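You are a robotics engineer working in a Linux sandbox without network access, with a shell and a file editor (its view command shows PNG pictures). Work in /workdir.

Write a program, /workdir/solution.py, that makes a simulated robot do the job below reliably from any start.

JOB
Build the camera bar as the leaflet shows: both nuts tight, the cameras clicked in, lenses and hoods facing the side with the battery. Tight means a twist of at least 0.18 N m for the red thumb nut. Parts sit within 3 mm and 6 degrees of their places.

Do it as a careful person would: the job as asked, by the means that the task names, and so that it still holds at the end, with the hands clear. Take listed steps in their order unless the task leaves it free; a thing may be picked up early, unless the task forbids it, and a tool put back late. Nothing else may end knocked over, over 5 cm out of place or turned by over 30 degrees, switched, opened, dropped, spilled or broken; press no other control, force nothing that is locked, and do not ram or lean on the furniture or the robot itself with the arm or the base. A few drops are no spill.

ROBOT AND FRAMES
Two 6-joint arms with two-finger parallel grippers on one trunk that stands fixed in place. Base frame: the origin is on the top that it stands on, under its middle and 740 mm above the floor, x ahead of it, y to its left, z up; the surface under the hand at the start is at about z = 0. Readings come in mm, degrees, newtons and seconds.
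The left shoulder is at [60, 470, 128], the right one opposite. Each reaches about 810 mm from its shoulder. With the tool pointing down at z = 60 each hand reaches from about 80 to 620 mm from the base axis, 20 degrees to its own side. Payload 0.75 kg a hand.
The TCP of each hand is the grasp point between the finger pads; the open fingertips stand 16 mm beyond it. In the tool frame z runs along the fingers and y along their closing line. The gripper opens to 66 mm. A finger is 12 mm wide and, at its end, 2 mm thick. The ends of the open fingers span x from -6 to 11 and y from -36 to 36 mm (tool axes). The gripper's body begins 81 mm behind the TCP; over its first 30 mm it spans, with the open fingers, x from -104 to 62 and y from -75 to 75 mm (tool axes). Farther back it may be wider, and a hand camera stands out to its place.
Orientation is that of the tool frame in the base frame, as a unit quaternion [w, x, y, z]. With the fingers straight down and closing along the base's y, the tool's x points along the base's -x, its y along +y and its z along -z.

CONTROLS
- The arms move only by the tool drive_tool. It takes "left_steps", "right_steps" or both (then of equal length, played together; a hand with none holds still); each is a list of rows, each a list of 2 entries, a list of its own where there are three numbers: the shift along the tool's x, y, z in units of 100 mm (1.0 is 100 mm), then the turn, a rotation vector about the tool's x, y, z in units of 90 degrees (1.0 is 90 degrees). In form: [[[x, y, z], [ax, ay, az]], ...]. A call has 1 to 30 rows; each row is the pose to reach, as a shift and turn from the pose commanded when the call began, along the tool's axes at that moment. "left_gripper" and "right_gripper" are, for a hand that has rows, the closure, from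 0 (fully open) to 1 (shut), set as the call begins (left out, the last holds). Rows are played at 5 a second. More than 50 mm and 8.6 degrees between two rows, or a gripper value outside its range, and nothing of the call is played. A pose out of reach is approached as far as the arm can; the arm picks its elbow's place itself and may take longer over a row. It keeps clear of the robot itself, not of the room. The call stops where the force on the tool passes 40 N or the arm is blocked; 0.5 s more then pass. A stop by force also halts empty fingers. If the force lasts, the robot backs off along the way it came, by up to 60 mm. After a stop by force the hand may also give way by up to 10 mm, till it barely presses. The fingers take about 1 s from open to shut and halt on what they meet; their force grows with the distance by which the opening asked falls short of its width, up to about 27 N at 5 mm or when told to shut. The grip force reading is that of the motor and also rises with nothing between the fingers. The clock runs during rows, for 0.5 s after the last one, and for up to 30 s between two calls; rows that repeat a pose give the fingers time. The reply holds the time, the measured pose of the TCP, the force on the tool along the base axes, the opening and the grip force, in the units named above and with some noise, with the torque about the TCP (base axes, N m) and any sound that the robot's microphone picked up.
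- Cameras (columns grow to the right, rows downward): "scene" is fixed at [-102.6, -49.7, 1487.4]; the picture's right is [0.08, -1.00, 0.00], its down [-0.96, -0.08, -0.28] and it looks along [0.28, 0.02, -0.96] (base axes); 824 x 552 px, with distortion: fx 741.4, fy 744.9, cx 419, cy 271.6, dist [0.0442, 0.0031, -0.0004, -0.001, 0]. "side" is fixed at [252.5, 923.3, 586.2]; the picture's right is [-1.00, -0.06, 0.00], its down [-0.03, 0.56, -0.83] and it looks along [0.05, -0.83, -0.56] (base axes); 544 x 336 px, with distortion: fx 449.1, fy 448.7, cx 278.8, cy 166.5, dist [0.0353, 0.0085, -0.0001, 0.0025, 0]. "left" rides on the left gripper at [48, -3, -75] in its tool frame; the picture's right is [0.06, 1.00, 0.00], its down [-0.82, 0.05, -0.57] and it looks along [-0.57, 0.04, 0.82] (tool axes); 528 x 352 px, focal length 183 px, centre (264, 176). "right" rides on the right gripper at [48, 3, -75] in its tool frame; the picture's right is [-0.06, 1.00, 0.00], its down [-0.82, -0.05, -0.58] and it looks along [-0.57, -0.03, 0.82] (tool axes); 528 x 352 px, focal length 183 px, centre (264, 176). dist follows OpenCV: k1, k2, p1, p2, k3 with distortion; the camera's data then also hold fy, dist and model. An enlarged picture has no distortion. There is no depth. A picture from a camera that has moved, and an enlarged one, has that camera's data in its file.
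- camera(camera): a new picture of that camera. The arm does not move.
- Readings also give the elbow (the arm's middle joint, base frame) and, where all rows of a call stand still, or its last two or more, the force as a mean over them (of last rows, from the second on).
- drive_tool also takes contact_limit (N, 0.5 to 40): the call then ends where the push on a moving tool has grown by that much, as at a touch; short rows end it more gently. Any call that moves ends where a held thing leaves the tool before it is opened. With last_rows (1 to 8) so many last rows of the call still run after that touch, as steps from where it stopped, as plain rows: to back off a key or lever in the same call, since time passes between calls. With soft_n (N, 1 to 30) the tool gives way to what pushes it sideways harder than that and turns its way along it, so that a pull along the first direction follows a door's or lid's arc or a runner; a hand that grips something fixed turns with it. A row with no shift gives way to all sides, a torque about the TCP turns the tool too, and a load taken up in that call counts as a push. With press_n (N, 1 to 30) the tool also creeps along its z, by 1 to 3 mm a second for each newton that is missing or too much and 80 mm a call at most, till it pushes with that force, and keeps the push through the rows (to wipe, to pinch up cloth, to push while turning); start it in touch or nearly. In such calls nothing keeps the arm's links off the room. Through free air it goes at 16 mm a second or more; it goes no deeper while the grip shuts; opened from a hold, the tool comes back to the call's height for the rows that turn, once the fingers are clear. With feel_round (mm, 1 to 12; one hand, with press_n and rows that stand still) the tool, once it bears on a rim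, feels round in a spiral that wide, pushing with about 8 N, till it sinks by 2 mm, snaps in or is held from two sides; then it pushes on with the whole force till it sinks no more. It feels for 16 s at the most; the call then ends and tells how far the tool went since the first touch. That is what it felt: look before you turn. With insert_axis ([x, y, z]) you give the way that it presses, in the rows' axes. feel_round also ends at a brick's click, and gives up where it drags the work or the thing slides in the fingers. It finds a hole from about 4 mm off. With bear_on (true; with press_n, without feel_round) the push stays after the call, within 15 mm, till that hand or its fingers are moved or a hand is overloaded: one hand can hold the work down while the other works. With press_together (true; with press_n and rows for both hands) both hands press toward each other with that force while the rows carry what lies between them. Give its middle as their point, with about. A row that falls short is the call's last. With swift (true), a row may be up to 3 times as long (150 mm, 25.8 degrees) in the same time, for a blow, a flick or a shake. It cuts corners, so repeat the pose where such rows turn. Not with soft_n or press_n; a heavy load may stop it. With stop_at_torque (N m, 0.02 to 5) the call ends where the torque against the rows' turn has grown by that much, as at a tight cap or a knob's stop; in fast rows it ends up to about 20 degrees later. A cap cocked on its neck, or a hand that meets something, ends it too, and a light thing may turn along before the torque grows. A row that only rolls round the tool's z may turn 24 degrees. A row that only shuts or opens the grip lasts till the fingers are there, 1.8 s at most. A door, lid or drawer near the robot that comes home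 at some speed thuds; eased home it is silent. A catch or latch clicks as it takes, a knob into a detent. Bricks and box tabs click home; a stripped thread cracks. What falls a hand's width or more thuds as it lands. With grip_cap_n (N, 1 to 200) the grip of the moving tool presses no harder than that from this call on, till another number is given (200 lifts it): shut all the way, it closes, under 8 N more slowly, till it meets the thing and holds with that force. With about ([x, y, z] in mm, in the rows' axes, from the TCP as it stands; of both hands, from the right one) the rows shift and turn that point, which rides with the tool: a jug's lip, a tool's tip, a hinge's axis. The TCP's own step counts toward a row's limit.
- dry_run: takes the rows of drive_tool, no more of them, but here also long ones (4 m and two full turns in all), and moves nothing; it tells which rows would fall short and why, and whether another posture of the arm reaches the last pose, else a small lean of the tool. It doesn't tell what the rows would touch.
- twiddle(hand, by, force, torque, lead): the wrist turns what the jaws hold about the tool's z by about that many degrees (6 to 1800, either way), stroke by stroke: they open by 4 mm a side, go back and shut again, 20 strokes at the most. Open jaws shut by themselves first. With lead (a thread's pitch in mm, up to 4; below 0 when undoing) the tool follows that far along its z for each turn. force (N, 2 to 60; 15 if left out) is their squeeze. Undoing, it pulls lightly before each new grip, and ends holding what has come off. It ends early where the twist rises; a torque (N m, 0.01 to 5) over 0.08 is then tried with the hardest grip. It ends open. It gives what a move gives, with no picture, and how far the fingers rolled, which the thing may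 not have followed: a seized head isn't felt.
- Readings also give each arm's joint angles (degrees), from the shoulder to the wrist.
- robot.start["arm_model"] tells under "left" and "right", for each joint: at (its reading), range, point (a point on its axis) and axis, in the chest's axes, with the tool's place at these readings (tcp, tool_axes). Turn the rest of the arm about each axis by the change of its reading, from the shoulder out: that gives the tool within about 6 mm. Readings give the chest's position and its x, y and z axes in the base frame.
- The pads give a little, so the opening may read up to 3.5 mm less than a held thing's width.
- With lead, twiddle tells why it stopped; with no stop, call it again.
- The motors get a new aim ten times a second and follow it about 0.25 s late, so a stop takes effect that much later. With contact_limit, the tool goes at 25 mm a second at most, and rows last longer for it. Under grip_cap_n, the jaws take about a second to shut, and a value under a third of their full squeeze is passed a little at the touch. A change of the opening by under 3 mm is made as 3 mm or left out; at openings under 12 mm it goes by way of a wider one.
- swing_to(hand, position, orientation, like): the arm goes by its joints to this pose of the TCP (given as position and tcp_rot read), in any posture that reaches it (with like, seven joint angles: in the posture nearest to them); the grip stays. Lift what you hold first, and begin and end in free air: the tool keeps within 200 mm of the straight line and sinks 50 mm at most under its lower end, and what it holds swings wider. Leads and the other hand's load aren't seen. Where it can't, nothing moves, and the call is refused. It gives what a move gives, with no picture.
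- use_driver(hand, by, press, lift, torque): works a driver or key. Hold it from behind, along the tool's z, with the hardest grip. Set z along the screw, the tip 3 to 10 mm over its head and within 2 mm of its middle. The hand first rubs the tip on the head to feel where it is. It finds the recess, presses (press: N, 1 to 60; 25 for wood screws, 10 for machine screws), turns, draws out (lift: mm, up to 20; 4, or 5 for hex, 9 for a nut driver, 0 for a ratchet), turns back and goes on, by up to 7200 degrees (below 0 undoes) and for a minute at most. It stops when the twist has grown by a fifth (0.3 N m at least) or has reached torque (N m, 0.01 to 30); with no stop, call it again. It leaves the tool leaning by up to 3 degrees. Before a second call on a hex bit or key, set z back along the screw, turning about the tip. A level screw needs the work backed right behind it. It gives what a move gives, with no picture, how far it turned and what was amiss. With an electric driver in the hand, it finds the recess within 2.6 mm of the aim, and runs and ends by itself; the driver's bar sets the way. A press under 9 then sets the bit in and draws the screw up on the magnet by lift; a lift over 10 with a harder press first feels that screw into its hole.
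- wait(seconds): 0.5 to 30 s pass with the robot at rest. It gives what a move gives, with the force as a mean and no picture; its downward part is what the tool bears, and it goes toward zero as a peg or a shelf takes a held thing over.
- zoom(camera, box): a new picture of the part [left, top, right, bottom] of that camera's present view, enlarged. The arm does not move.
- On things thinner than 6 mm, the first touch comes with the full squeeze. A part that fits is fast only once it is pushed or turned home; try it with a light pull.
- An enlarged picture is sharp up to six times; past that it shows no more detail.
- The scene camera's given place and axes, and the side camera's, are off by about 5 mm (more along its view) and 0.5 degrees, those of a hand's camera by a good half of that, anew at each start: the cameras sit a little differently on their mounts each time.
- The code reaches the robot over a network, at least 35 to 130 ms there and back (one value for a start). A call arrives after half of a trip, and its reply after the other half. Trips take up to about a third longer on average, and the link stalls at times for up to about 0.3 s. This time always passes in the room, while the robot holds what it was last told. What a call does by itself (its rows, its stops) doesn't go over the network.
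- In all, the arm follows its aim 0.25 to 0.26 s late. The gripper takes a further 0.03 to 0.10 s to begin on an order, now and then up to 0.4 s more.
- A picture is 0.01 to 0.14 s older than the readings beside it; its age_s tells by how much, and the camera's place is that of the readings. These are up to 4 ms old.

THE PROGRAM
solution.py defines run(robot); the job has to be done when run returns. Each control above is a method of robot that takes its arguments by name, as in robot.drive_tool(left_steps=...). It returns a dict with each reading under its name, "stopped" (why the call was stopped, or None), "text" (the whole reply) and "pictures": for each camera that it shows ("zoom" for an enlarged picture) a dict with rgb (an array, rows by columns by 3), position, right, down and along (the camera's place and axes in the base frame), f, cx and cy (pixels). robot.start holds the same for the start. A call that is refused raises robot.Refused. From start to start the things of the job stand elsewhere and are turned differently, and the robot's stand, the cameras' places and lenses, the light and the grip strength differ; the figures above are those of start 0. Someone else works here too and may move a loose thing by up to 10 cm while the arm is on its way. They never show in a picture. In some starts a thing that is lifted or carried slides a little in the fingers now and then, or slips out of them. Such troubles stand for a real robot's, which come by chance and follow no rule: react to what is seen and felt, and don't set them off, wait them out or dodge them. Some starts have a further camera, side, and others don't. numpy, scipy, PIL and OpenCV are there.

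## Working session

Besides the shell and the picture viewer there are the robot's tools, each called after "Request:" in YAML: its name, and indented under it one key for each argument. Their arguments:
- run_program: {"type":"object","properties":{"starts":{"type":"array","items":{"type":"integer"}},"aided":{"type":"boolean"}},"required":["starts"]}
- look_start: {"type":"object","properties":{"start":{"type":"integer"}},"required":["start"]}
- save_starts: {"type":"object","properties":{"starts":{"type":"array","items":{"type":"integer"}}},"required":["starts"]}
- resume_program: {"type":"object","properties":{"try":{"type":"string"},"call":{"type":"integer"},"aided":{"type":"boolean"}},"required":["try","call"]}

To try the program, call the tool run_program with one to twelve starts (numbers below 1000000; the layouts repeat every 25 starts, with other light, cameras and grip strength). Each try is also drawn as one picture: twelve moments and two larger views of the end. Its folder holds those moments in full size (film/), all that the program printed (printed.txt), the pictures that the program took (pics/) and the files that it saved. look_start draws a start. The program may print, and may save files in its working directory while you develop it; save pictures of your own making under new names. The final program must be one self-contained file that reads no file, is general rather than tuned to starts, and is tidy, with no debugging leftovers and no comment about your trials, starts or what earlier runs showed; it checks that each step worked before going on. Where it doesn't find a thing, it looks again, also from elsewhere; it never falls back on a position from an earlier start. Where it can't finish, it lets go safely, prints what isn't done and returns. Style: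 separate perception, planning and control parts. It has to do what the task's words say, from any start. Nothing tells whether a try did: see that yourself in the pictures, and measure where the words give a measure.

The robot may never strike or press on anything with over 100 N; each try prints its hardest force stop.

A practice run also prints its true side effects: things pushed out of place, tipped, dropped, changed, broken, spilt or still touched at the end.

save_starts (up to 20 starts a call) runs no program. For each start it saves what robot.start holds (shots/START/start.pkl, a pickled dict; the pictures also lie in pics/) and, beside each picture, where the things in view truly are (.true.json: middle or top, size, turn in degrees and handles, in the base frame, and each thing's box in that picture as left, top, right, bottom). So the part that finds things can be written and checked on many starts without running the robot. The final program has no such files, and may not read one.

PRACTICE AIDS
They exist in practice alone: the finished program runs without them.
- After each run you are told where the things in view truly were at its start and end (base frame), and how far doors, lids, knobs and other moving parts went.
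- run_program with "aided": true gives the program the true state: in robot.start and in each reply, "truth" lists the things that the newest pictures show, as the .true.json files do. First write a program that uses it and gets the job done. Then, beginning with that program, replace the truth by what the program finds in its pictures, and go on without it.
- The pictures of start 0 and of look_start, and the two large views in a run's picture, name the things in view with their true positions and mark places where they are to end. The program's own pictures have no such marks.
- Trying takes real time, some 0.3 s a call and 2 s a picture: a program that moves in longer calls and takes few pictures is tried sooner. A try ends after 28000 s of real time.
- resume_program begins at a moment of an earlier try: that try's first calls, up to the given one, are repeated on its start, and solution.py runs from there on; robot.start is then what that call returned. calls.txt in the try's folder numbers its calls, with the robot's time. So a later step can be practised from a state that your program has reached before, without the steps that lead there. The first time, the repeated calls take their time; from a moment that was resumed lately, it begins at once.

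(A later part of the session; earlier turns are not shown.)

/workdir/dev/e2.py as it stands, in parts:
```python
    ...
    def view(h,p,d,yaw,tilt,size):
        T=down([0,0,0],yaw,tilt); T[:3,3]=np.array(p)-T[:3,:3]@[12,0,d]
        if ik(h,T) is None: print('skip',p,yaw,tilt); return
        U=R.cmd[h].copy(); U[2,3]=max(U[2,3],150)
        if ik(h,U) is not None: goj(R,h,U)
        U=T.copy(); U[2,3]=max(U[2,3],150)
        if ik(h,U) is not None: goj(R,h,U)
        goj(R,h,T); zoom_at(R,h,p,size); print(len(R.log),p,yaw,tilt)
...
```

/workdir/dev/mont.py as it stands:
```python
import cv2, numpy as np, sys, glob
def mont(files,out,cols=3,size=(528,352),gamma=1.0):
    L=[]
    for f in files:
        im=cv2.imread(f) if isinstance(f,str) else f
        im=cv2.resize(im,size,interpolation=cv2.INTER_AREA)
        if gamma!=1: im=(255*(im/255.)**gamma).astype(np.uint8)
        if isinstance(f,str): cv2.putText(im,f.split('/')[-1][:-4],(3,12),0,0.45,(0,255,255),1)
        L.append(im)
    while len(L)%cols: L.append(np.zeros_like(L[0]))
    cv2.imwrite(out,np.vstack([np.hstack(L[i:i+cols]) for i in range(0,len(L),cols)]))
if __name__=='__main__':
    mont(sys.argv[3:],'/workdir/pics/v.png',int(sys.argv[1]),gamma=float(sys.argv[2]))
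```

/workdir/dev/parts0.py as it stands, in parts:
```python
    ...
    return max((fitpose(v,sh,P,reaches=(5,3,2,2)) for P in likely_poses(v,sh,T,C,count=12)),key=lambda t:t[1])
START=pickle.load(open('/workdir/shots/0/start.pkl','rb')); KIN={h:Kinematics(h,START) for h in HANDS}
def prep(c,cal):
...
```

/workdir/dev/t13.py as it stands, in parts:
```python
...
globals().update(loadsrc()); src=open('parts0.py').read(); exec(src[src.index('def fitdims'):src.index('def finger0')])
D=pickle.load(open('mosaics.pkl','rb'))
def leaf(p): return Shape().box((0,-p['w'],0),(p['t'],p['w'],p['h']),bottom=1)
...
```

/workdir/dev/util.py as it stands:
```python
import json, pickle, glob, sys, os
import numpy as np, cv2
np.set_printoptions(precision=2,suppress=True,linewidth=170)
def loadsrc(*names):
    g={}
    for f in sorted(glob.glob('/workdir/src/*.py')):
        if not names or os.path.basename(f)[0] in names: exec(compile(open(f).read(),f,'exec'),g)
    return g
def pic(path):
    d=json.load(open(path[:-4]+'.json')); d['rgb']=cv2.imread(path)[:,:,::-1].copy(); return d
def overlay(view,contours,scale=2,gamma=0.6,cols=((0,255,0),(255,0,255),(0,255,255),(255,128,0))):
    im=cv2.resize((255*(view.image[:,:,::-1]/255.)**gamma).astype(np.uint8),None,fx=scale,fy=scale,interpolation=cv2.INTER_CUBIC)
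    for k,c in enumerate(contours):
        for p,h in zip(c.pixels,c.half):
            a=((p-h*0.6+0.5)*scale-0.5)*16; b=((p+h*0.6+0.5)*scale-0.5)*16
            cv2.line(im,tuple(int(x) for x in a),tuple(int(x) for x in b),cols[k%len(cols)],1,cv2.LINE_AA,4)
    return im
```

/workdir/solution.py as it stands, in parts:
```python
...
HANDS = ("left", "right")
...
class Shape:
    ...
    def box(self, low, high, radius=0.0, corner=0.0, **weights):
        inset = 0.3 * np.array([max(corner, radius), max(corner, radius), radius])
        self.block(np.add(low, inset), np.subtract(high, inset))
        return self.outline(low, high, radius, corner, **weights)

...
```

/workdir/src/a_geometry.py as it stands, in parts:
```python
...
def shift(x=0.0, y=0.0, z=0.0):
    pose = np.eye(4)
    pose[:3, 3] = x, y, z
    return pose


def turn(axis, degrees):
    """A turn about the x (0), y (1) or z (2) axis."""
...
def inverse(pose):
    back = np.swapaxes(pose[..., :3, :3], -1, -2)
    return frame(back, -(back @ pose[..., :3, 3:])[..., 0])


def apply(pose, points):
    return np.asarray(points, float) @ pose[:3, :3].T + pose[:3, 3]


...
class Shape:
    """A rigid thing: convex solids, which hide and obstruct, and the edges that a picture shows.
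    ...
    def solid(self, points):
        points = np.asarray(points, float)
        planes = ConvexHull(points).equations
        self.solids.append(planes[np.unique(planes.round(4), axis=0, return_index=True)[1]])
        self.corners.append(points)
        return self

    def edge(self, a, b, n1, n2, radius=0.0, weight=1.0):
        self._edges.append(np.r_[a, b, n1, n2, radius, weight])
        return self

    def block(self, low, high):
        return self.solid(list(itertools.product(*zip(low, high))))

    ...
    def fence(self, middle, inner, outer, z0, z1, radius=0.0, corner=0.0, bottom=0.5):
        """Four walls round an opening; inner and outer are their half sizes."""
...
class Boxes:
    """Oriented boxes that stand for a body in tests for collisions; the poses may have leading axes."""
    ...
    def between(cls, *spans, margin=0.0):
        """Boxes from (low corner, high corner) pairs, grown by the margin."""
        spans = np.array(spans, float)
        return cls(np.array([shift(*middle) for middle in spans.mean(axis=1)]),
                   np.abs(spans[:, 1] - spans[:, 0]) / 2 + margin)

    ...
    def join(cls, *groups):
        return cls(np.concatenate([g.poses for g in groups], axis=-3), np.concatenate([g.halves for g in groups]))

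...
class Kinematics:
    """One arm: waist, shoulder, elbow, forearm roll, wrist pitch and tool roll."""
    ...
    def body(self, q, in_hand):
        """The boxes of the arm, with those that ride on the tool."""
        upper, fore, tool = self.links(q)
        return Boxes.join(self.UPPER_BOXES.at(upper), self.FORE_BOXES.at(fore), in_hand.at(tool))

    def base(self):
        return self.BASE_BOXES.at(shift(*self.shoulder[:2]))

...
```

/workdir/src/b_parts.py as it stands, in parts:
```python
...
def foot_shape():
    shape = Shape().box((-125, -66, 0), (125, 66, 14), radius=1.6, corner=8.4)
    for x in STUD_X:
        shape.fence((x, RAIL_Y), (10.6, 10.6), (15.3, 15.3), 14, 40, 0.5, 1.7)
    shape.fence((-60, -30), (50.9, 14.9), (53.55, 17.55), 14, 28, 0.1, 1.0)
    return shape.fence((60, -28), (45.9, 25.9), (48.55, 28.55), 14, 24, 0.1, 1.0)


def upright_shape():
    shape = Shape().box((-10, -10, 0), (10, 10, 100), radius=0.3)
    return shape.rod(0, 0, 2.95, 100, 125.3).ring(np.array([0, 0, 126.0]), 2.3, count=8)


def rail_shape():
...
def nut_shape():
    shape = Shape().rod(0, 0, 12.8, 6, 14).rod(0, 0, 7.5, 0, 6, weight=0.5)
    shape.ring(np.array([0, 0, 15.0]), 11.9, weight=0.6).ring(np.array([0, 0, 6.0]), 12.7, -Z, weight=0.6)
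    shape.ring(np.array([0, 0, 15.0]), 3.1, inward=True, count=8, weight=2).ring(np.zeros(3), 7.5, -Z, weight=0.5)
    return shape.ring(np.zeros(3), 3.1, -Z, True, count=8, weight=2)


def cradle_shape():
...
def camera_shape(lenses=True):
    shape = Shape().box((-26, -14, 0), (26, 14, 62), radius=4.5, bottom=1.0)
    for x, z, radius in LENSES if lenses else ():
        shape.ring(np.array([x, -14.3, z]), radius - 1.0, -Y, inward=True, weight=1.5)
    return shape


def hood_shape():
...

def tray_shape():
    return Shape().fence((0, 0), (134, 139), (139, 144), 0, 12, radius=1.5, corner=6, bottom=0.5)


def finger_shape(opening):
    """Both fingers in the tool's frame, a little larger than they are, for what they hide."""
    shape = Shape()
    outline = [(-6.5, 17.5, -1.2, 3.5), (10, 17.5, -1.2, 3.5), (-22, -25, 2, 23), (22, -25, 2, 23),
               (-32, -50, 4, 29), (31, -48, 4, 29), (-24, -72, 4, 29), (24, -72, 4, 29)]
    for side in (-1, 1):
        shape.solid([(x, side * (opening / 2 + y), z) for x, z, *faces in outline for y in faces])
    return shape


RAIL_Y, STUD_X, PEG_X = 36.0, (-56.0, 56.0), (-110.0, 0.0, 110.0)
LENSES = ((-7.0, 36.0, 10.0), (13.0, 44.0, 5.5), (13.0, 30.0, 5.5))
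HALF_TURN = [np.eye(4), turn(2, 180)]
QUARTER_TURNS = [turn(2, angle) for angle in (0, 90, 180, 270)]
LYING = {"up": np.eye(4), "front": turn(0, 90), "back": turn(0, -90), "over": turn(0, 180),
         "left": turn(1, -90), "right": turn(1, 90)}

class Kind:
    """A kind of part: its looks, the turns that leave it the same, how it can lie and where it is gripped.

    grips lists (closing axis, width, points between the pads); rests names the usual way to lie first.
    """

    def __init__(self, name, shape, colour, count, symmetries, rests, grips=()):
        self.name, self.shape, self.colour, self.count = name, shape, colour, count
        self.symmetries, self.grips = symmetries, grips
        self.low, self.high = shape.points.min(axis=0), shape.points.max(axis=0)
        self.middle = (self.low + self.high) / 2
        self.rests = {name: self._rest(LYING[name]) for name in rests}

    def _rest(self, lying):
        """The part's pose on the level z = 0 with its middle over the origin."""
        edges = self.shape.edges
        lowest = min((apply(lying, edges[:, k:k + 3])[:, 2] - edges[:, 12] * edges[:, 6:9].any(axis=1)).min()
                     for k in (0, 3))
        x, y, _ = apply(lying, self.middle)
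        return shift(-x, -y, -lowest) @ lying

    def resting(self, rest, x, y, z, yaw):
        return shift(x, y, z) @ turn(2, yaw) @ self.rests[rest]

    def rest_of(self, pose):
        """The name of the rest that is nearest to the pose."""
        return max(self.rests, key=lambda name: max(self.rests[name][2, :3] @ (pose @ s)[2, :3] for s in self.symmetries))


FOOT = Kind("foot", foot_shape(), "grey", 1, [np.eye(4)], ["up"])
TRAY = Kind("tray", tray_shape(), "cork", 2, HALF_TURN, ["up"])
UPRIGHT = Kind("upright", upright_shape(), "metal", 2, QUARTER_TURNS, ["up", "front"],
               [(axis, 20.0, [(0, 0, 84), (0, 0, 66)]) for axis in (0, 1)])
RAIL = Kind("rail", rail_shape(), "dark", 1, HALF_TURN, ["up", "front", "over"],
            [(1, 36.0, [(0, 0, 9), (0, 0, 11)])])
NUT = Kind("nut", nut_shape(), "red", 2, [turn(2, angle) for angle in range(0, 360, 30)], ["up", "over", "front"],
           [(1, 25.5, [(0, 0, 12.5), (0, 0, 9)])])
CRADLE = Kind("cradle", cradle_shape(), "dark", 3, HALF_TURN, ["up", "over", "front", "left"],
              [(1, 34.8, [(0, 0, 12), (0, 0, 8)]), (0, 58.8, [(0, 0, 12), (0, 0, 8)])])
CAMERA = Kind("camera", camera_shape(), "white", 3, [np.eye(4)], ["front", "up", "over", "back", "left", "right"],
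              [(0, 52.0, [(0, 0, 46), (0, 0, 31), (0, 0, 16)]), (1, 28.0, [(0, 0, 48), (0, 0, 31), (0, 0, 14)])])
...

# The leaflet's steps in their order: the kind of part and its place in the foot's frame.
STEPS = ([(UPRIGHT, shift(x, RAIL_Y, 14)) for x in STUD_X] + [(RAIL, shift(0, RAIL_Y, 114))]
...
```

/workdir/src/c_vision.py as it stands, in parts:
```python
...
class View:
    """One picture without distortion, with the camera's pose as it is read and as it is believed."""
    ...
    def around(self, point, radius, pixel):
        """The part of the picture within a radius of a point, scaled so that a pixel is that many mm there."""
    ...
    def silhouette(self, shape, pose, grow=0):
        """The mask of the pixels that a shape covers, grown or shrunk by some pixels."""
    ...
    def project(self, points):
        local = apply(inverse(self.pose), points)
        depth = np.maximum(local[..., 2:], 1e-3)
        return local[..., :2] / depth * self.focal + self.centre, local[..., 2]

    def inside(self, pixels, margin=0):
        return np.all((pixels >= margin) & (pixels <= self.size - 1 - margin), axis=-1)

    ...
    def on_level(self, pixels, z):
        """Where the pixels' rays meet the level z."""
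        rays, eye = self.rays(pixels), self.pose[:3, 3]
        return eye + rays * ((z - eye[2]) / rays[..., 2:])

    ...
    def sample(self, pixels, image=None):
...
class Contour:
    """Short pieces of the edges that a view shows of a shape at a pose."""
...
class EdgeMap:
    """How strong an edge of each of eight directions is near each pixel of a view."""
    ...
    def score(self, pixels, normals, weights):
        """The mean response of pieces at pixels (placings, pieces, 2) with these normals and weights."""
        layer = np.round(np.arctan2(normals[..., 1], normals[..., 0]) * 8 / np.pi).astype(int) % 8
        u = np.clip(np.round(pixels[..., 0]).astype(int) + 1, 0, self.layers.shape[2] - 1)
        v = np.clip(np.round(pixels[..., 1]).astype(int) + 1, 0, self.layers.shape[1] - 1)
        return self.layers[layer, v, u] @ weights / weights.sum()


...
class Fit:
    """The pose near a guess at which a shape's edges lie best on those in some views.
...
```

View /workdir/pics/v.png

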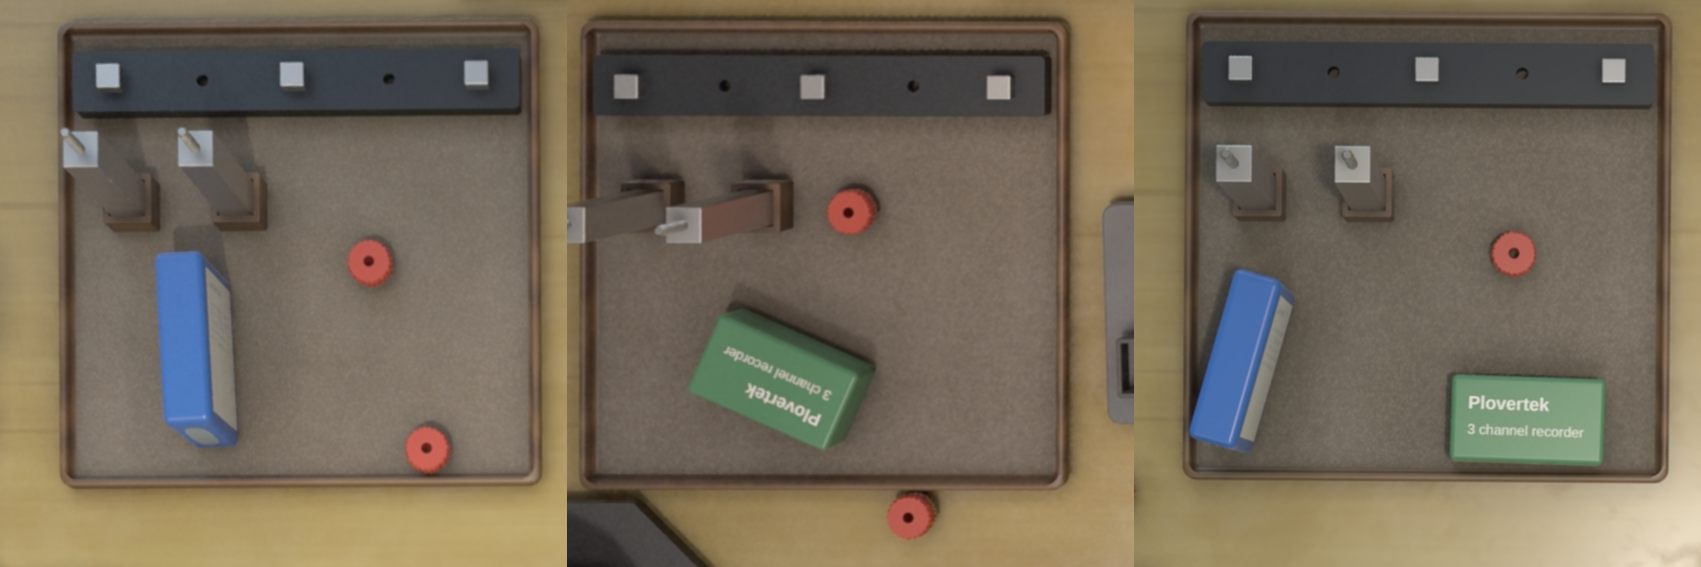

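```bash
cd /workdir && python3 - <<'E'
s=open('src/b_parts.py').read()
s=s.replace('''def tray_shape():
    return Shape().fence((0, 0), (134, 139), (139, 144), 0, 12, radius=1.5, corner=6, bottom=0.5)
''','''def tray_shape():
    shape = Shape().block((-138, -143, 0), (138, 143, TRAY_FLOOR - 1))
    return shape.fence((0, 0), (136, 141), (140, 145), TRAY_FLOOR, 14, radius=1.5, corner=6)


def leaflet_shape():
    lean = shift(z=6) @ turn(1, 30.5)
    shape = Shape().solid(apply(lean, list(itertools.product((0, 3), (-210, 210), (0, 297)))))
    for a, b, out in (((0, -210, 0), (0, 210, 0), -Z), ((0, -210, 297), (0, 210, 297), Z),
                      ((0, -210, 0), (0, -210, 297), -Y), ((0, 210, 0), (0, 210, 297), Y)):
        shape.edge(apply(lean, a), apply(lean, b), -lean[:3, 0], lean[:3, :3] @ out)
    return shape.block((20, -210, 0), (190, 210, 4))


def leaflet_boxes():
    sheet = Boxes.between(((-2, -214, 0), (30, 214, 299))).at(shift(z=6) @ turn(1, 30.5))
    return Boxes.join(sheet, Boxes.between(((40, -214, 0), (195, 214, 60)), ((100, -150, 0), (195, 150, 170))))
''')
s=s.replace('RAIL_Y, STUD_X, PEG_X = 36.0, (-56.0, 56.0), (-110.0, 0.0, 110.0)','RAIL_Y, STUD_X, PEG_X, TRAY_FLOOR = 36.0, (-56.0, 56.0), (-110.0, 0.0, 110.0), 4.0')
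a=s.index('class Kind:'); b=s.index('# The leaflet')
s=s[:a]+'''class Kind:
    """A kind of thing: its looks, the turns that leave it the same, how it can lie and the room it takes.

    rests names the usual way to lie first; spans are the corners of its boxes, if one box is too coarse.
    """

    def __init__(self, name, shape, colour, count, symmetries, rests=("up",), spans=None):
        self.name, self.shape, self.colour, self.count, self.symmetries = name, shape, colour, count, symmetries
        edges = shape.edges
        reach = edges[:, 12:13] * np.where(edges[:, 6:9].any(axis=1, keepdims=True), 1, X + Y)
        ends = np.vstack([edges[:, k:k + 3] + side * reach for k in (0, 3) for side in (-1, 1)] + [shape.points])
        self.low, self.high = ends.min(axis=0), ends.max(axis=0)
        self.middle, self.size = (self.low + self.high) / 2, self.high - self.low
        self.boxes = spans if isinstance(spans, Boxes) else Boxes.between(*(spans or [(self.low, self.high)]))
        self.rests = {name: shift(z=self.height(LYING[name]) / 2) @ LYING[name] @ shift(*-self.middle) for name in rests}

    def height(self, pose):
        return np.abs(pose[2, :3]) @ self.size

    def resting(self, rest, x, y, z, yaw):
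        """The pose of the thing lying on the level z with its middle over (x, y)."""
        return shift(x, y, z) @ turn(2, yaw) @ self.rests[rest]

    def alike(self, pose, other):
        """Of the poses that look like this one, the nearest to the other."""
        return max((pose @ s for s in self.symmetries), key=lambda p: np.trace(p[:3, :3].T @ other[:3, :3]))


FOOT = Kind("foot", foot_shape(), "grey", 1, [np.eye(4)], spans=[
    ((-125, -66, 0), (125, 66, 14)), ((-113.6, -47.6, 14), (-6.4, -12.4, 28)), ((11.4, -56.6, 14), (108.6, 0.6, 24)),
    *(((x - 15.3, RAIL_Y - 15.3, 14), (x + 15.3, RAIL_Y + 15.3, 40)) for x in STUD_X)])
TRAY = Kind("tray", tray_shape(), "cork", 2, HALF_TURN, spans=[
    ((-140, -145, 0), (140, 145, TRAY_FLOOR)), *(((136 * s, -145, 0), (140 * s, 145, 15)) for s in (-1, 1)),
    *(((-140, 141 * s, 0), (140, 145 * s, 15)) for s in (-1, 1))])
LEAFLET = Kind("leaflet", leaflet_shape(), "paper", 1, [np.eye(4)], spans=leaflet_boxes())
HOLDER = Kind("holder", Shape().fence((0, 0), (11, 11), (15, 15), 0, 24), "cork", 2, QUARTER_TURNS)
UPRIGHT = Kind("upright", upright_shape(), "metal", 2, QUARTER_TURNS, ["up", "front"],
               [((-10, -10, 0), (10, 10, 100)), ((-3, -3, 100), (3, 3, 126))])
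RAIL = Kind("rail", rail_shape(), "dark", 1, HALF_TURN, ["up", "front", "over"],
            [((-134, -18, 0), (134, 18, 12)), *(((x - 7, -7, 12), (x + 7, 7, 21)) for x in PEG_X)])
NUT = Kind("nut", nut_shape(), "red", 2, [turn(2, angle) for angle in range(0, 360, 15)], ["up", "over", "front"],
           Boxes.join(*(Boxes.between(((-12.6, -5.3, 0), (12.6, 5.3, 15))).at(turn(2, a)) for a in (0, 45, 90, 135))))
CRADLE = Kind("cradle", cradle_shape(), "dark", 3, HALF_TURN, ["up", "over", "front", "left"])
CAMERA = Kind("camera", camera_shape(), "white", 3, [np.eye(4)], ["front", "up", "over", "back", "left", "right"])
HOOD = Kind("hood", hood_shape(), "orange", 3, [np.eye(4)], ["up", "over", "back", "left", "right", "front"])
BATTERY = Kind("battery", Shape().box((-50, -14, 0), (50, 14, 64), radius=4.8), "blue", 1, HALF_TURN,
               ["up", "front", "left"])
RECORDER = Kind("recorder", Shape().box((-45, -25, 0), (45, 25, 28), radius=2.5), "green", 1, HALF_TURN,
                ["up", "front"])
PARTS = [RAIL, HOOD, BATTERY, RECORDER, NUT, CAMERA, CRADLE, UPRIGHT]

'''+s[b:]
open('src/b_parts.py','w').write(s)
E
cat > src/e_survey.py <<'E'


# ======================================================================================
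# PERCEPTION: finding things anywhere on the table
# ======================================================================================

def joined(tiles):
    """One picture from enlarged pictures of a camera that has not moved."""
    focal = tiles[0]["f"]
    corners = np.array([(np.array([(0, 0), tile["rgb"].shape[1::-1]]) - (tile["cx"], tile["cy"])) * focal / tile["f"]
                        for tile in tiles])
    low = corners[:, 0].min(axis=0)
    size = tuple(np.ceil(corners[:, 1].max(axis=0) - low).astype(int))
    total = np.zeros(size[::-1] + (4,), np.float32)
    for tile, corner in zip(tiles, corners[:, 0]):
        scale = focal / tile["f"]
        ramp = np.minimum.outer(*(np.minimum(np.arange(n), np.arange(n)[::-1]) for n in tile["rgb"].shape[:2]))
        layers = (np.dstack([tile["rgb"], np.ones(ramp.shape)]) * ramp[..., None]).astype(np.float32)
        total += cv2.warpAffine(layers, np.column_stack([np.eye(2) * scale, corner - low + (scale - 1) / 2]), size)
    return dict(tiles[0], rgb=total[..., :3] / np.maximum(total[..., 3:], 1e-6), cx=-low[0], cy=-low[1])


def table_grid(step, z=0.0):
    """Points all over the table's top, or over it."""
    x, y = np.meshgrid(np.arange(-30, 730, step), np.arange(-660, 660, step), indexing="ij")
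    return np.dstack([x, y, np.full(x.shape, z)])


def tints(image):
    """Redness, blueness and lightness on a logarithmic scale."""
    red, green, blue = np.moveaxis(np.log(image + 4.0), -1, 0)
    return np.stack([red - green, blue - green, (red + green + blue) / 3], axis=-1)


class Survey:
    """Finds things in one view by their colours and edges; the wooden top tells what is grey in its light."""

    STEP = 2.0
    WOOD = np.array([0.15, -0.44, 0.0])

    def __init__(self, view, level_at):
        self.view, self.level_at = view, level_at
        self.blocked = np.zeros(view.size[::-1], bool)
        for shape, pose in view.blockers:
            self.blocked |= view.silhouette(shape, pose, 2)
        pixels, depth = view.project(table_grid(10.0).reshape(-1, 3))
        top = tints(view.sample(pixels[view.inside(pixels) & (depth > 0)]))
        top = top[top[:, 2] > 3.0]
        self.grey = np.median(top[top[:, 1] < np.percentile(top[:, 1], 35)], axis=0) - self.WOOD

    def coloured(self, image, colour):
        """The mask of the pixels that have a colour."""
        red, blue, light = np.moveaxis(tints(cv2.GaussianBlur(image, (0, 0), 1.0)) - self.grey, -1, 0)
        plain = (np.abs(red) < 0.13) & (blue > -0.15) & (blue < 0.22) & (red - blue < 0.21)
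        if colour in ("white", "metal", "dark"):
            lighter = light - cv2.blur(light, (101, 101))
            return plain & (lighter < 0.05 if colour == "dark" else lighter > (0.0 if colour == "white" else -0.3))
        return {"grey": plain,
                "orange": (red > 0.3) & (blue < -0.3), "red": (red > 0.27) & (blue > -0.25 - 0.15 * red),
                "blue": (red < -0.12) & (blue > 0.2), "green": (red < -0.12) & (blue < 0.08),
                "cork": (red > 0.03) & (red < 0.3) & (blue > -0.3) & (blue < -0.08) & (light < 0.1),
                "paper": (red > 0.0) & (red < 0.18) & (blue > -0.28) & (blue < -0.08) & (light > 0.1)}[colour]

    def take(self, kind, pose):
        """Leaves what this thing covers out of further searches."""
        if kind is not TRAY:
            self.view.blockers = self.view.blockers + [(kind.shape, pose)]
            self.blocked |= self.view.silhouette(kind.shape, pose, 3)

    def patches(self, kind, rest, count):
        """The middles of the likeliest patches of a kind's colour and size."""
        size = np.abs(kind.rests[rest][:3, :3]) @ kind.size
        grid = table_grid(self.STEP, {UPRIGHT: 0.82, LEAFLET: 0.5}.get(kind, 0.9) * size[2])
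        pixels, depth = self.view.project(grid)
        free = self.view.inside(pixels) & (depth > 0) & (self.view.sample(pixels, self.blocked.astype(np.float32)) == 0)
        mask = (self.coloured(self.view.sample(pixels), kind.colour) & free).astype(np.float32)
        width = min(size[:2].min(), 150.0) / self.STEP
        response = cv2.GaussianBlur(mask, (0, 0), 0.3 * width) - 0.7 * cv2.blur(mask, (int(2.6 * width),) * 2)
        if kind is RAIL:
            response = cv2.GaussianBlur(np.maximum(response, 0), (0, 0), 45 / self.STEP) * 5
        found = []
        while len(found) < count and response.max() > 0.12:
            row, column = np.unravel_index(response.argmax(), response.shape)
            found.append(grid[row, column])
            cv2.circle(response, (int(column), int(row)), int(0.45 * size[:2].max() / self.STEP) + 4, -1.0, -1)
        return found

    def placings(self, kind, rest, point, edges, view):
        """The few poses near a point at which a kind, lying in some way, suits a map of edges best."""
        size, level = np.abs(kind.rests[rest][:3, :3]) @ kind.size, self.level_at(point, kind)
        scale = np.linalg.norm(size[:2])
        period = 360 // max(sum(abs((kind.rests[rest] @ s @ inverse(kind.rests[rest]))[2, 2] - 1) < 1e-6
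                                for s in kind.symmetries), 1)
        period = min(period, 90 if kind is UPRIGHT and rest == "up" else 180 if kind is CAMERA else 360)
        steps = np.linspace(-1, 1, 25) * (12 + 0.14 * scale)
        moves = np.array([(x, y, 0) for x in steps for y in steps])
        x, y, _ = view.on_level(view.project(point)[0], level + 0.8 * size[2])
        found = []
        for yaw in np.arange(0, period, np.clip(900 / scale, 4, 15)) if kind is not LEAFLET else (-5, 0, 5):
            pose = kind.resting(rest, x, y, level, yaw)
            contour = Contour(view, kind.shape, pose, spacing=7.0)
            if len(contour.points) > 5:
                pixels = view.project(apply(pose, contour.points) + moves[:, None])[0]
                scores = edges.score(pixels, contour.normal, contour.weight)
                found.append((scores.max(), shift(*moves[scores.argmax()]) @ pose))
        return [pose for _, pose in sorted(found, key=lambda entry: -entry[0])[:4]]

    def examine(self, kind, rest, point):
        """The best pose of a kind near a point, and a mark for it."""
        scale = np.linalg.norm(kind.size)
        coarse, fine = (self.view.around(point, 0.75 * scale + 40, pixel) for pixel in (0.6 + scale / 170, 0.4 + scale / 400))
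        mask, best = self.coloured(fine.image, kind.colour), (0.0, None)
        for pose in self.placings(kind, rest, point, EdgeMap(coarse, 2), coarse):
            fit = Fit([fine], kind.shape, pose, np.diag([8, 8, 0.2, 0.05, 0.05, 6]) ** 2, reaches=(7, 4, 2.5))
            free = self.view.sample(self.view.project(fine.on_level(np.indices(fine.size).T, 0.0))[0],
                                    self.blocked.astype(np.float32)) == 0
            whole = fine.silhouette(kind.shape, fit.pose, -1)
            ring = fine.silhouette(kind.shape, fit.pose, 9) & ~fine.silhouette(kind.shape, fit.pose, 3) & free
            if (whole & free).sum() > 0.4 * whole.sum() and ring.any():
                mark = fit.score + 0.4 * mask[whole & free].mean() - 0.5 * mask[ring].mean()
                best = max(best, (mark, fit.pose), key=lambda entry: entry[0])
        return best

    def find(self, kind, count, any_rest=False):
        """The poses of up to count things of a kind."""
        rests = list(kind.rests) if any_rest or kind is CAMERA else list(kind.rests)[:1]
        marked = []
        for point in self.patches(kind, rests[0], count + 3):
            marked.append(max((self.examine(kind, rest, point) for rest in rests), key=lambda entry: entry[0]))
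        self.marked = sorted(marked, key=lambda entry: -entry[0])
        found = []
        for mark, pose in self.marked:
            if mark > 0.7 and len(found) < count and all(
                    np.linalg.norm(apply(pose, kind.middle) - apply(other, kind.middle)) > kind.size.min() for other in found):
                found.append(pose)
                self.take(kind, pose)
        return found
E
cd dev && cat > t14.py <<'E'
from data import *
import time
globals().update(loadsrc())
D=pickle.load(open('mosaics.pkl','rb')); START=pickle.load(open('/workdir/shots/0/start.pkl','rb')); KIN={h:Kinematics(h,START) for h in HANDS}
G=Boxes.between(((-30,-60,-70),(30,60,16)),((-25,-76,-96),(25,76,-70)),((-110,-25,-200),(60,25,-70)))
ims=[]
for k in map(int,sys.argv[1:]):
    t0=time.time(); m,tr=D[k]; v=View(m); trays=[]
    for h,s in(('left',1),('right',-1)): v.blockers+=[(KIN[h].body(np.array([-8.*s,-5,35,0,30,0]),G).shape(),np.eye(4)),(KIN[h].base().shape(),np.eye(4))]
    v.blockers.append((Boxes.between(((-50,-50,0),(50,50,30)),((-25,-25,0),(25,25,900))).shape(),np.eye(4)))
    def level(p,kind): return 4. if kind in PARTS and any((np.abs(apply(inverse(t),p)[:2])<140).all() for t in trays) else 0.
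    S=Survey(v,level); out=[]; cs=[]
    for kind in [FOOT,LEAFLET,TRAY]+PARTS:
        t1=time.time(); f=S.find(kind,kind.count)
        if kind is TRAY: trays+=f
        ts=[t for t in tr if t['kind']==kind.name]; txt=''
        for mk,P in S.marked:
            if P is None: continue
            d=min([np.linalg.norm(apply(P,kind.middle)-t['centre']) for t in ts]+[999]); txt+=' %.2f%s'%(mk,'*' if d<25 else '')
        out.append('%s:%s%s'%(kind.name[:4],txt,'' if len(f)==kind.count else ' MISSING'))
        v0=copy.copy(v); v0.blockers=[]; cs+=[Contour(v0,kind.shape,P) for P in f]
    print(k,'%.0fs'%(time.time()-t0),' | '.join(out)); cv2.imwrite(f'../pics/s{k}.png',overlay(v,cs,1,0.8))
E
python3 t14.py 0 26 27 28 29 30 > a.txt & python3 t14.py 31 32 33 34 35 36 > b.txt; wait; cat a.txt b.txt
```

```text
31 28s foot: 1.24* 0.43 0.28 0.13 | leaf: 0.68 0.65 0.48 0.44 MISSING | tray: 1.05 1.04 1.00 0.58 0.51 MISSING | rail: 0.53 0.48 0.45 0.40 MISSING | hood: 1.22* 1.21* 1.15* 0.44 0.44 0.43 | batt: 0.78 0.75 0.74 0.55 | reco: 1.08* 0.72 0.72* 0.47 | nut: 1.01* 0.95* 0.94* 0.41 0.31 | came: 1.18* 1.14* 0.41 0.35 0.32 0.19 MISSING | crad: 1.22* 1.16* 0.39 0.32 0.25 0.17 MISSING | upri: 0.73* 0.34 0.31 0.17 0.11 MISSING
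32 27s foot: 1.09* 0.14 0.10 0.08 | leaf: 0.60 0.55 0.41 0.21 MISSING | tray: 1.13 1.12 0.54 0.45 0.16 MISSING | rail: 0.70 0.64* 0.63 0.60 | hood: 1.24* 1.21* 1.21* 0.99* 0.79* 0.55* | batt: 1.02* 0.78* 0.61 | reco: 1.18* 0.63 0.58 0.50 | nut: 1.15* 0.93* 0.42 0.35 | came: 1.19* 1.18 0.98* 0.56 0.34 0.30 | crad: 1.07* 1.07* 0.20 0.20 0.18 0.12 MISSING | upri: 0.33 0.27 0.25 0.24 0.17 MISSINGTraceback (most recent call last):
  File "/workdir/dev/t14.py", line 14, in <module>
    t1=time.time(); f=S.find(kind,kind.count)
                      ~~~~~~^^^^^^^^^^^^^^^^^
  File "/workdir/src/e_survey.py", line 129, in find
    marked.append(max((self.examine(kind, rest, point) for rest in rests), key=lambda entry: entry[0]))
                  ~~~^^^^^^^^^^^^^^^^^^^^^^^^^^^^^^^^^^^^^^^^^^^^^^^^^^^^^^^^^^^^^^^^^^^^^^^^^^^^^^^^^
  File "/workdir/src/e_survey.py", line 129, in <genexpr>
    marked.append(max((self.examine(kind, rest, point) for rest in rests), key=lambda entry: entry[0]))
                       ~~~~~~~~~~~~^^^^^^^^^^^^^^^^^^^
  File "/workdir/src/e_survey.py", line 114, in examine
    fit = Fit([fine], kind.shape, pose, np.diag([8, 8, 0.2, 0.05, 0.05, 6]) ** 2, reaches=(7, 4, 2.5))
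  File "/workdir/src/c_vision.py", line 222, in __init__
    contours = [(view, Contour(view, shape, self.pose, others).search(view, reach)) for view in views]
                       ~~~~~~~~~~~~~~~~~~~~~~~~~~~~~~~~~~~~~~~~~~~~~~^^^^^^^^^^^^^
  File "/workdir/src/c_vision.py", line 131, in search
    profile = view.sample(lines[:, :, None] + steps[:, None] * self.normal[:, None, None]).mean(axis=1)
              ~~~~~~~~~~~^^^^^^^^^^^^^^^^^^^^^^^^^^^^^^^^^^^^^^^^^^^^^^^^^^^^^^^^^^^^^^^^^
  File "/workdir/src/c_vision.py", line 74, in sample
    values = cv2.remap(image, padded, None, cv2.INTER_LINEAR, borderMode=cv2.BORDER_REPLICATE)
cv2.error: OpenCV(4.12.0) /io/opencv/modules/imgproc/src/imgwarp.cpp:1703: error: (-215:Assertion failed) !_map1.empty() in function 'remap'

Traceback (most recent call last):
  File "/workdir/dev/t14.py", line 14, in <module>
    t1=time.time(); f=S.find(kind,kind.count)
                      ~~~~~~^^^^^^^^^^^^^^^^^
  File "/workdir/src/e_survey.py", line 129, in find
    marked.append(max((self.examine(kind, rest, point) for rest in rests), key=lambda entry: entry[0]))
                  ~~~^^^^^^^^^^^^^^^^^^^^^^^^^^^^^^^^^^^^^^^^^^^^^^^^^^^^^^^^^^^^^^^^^^^^^^^^^^^^^^^^^
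  File "/workdir/src/e_survey.py", line 129, in <genexpr>
    marked.append(max((self.examine(kind, rest, point) for rest in rests), key=lambda entry: entry[0]))
                       ~~~~~~~~~~~~^^^^^^^^^^^^^^^^^^^
  File "/workdir/src/e_survey.py", line 114, in examine
    fit = Fit([fine], kind.shape, pose, np.diag([8, 8, 0.2, 0.05, 0.05, 6]) ** 2, reaches=(7, 4, 2.5))
  File "/workdir/src/c_vision.py", line 222, in __init__
    contours = [(view, Contour(view, shape, self.pose, others).search(view, reach)) for view in views]
                       ~~~~~~~~~~~~~~~~~~~~~~~~~~~~~~~~~~~~~~~~~~~~~~^^^^^^^^^^^^^
  File "/workdir/src/c_vision.py", line 131, in search
    profile = view.sample(lines[:, :, None] + steps[:, None] * self.normal[:, None, None]).mean(axis=1)
              ~~~~~~~~~~~^^^^^^^^^^^^^^^^^^^^^^^^^^^^^^^^^^^^^^^^^^^^^^^^^^^^^^^^^^^^^^^^^
  File "/workdir/src/c_vision.py", line 74, in sample
    values = cv2.remap(image, padded, None, cv2.INTER_LINEAR, borderMode=cv2.BORDER_REPLICATE)
cv2.error: OpenCV(4.12.0) /io/opencv/modules/imgproc/src/imgwarp.cpp:1703: error: (-215:Assertion failed) !_map1.empty() in function 'remap'
```

```bash
cd /workdir/dev && cat > t15.py <<'E'
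from data import *
globals().update(loadsrc())
D=pickle.load(open('mosaics.pkl','rb')); ims=[]
for k in map(int,sys.argv[1:]):
    v=View(D[k][0]); S=Survey(v,None); im=v.sample(v.project(table_grid(2.0,15))[0])[::-1,::-1]
    t=tints(cv2.GaussianBlur(im,(0,0),1.0))-S.grey
    ims+=[im[:,:,::-1].astype(np.uint8),np.clip(np.dstack([128+t[...,1]*350,128+0*t[...,0],128+t[...,0]*500]),0,255).astype(np.uint8),np.dstack([S.coloured(im,c) for c in('dark','white','cork')]).astype(np.uint8)*255]
from mont import mont
mont(ims,'../pics/v.png',3,(600,345))
E
python3 t15.py 31 32 33 29
```

```text
(no output)
```

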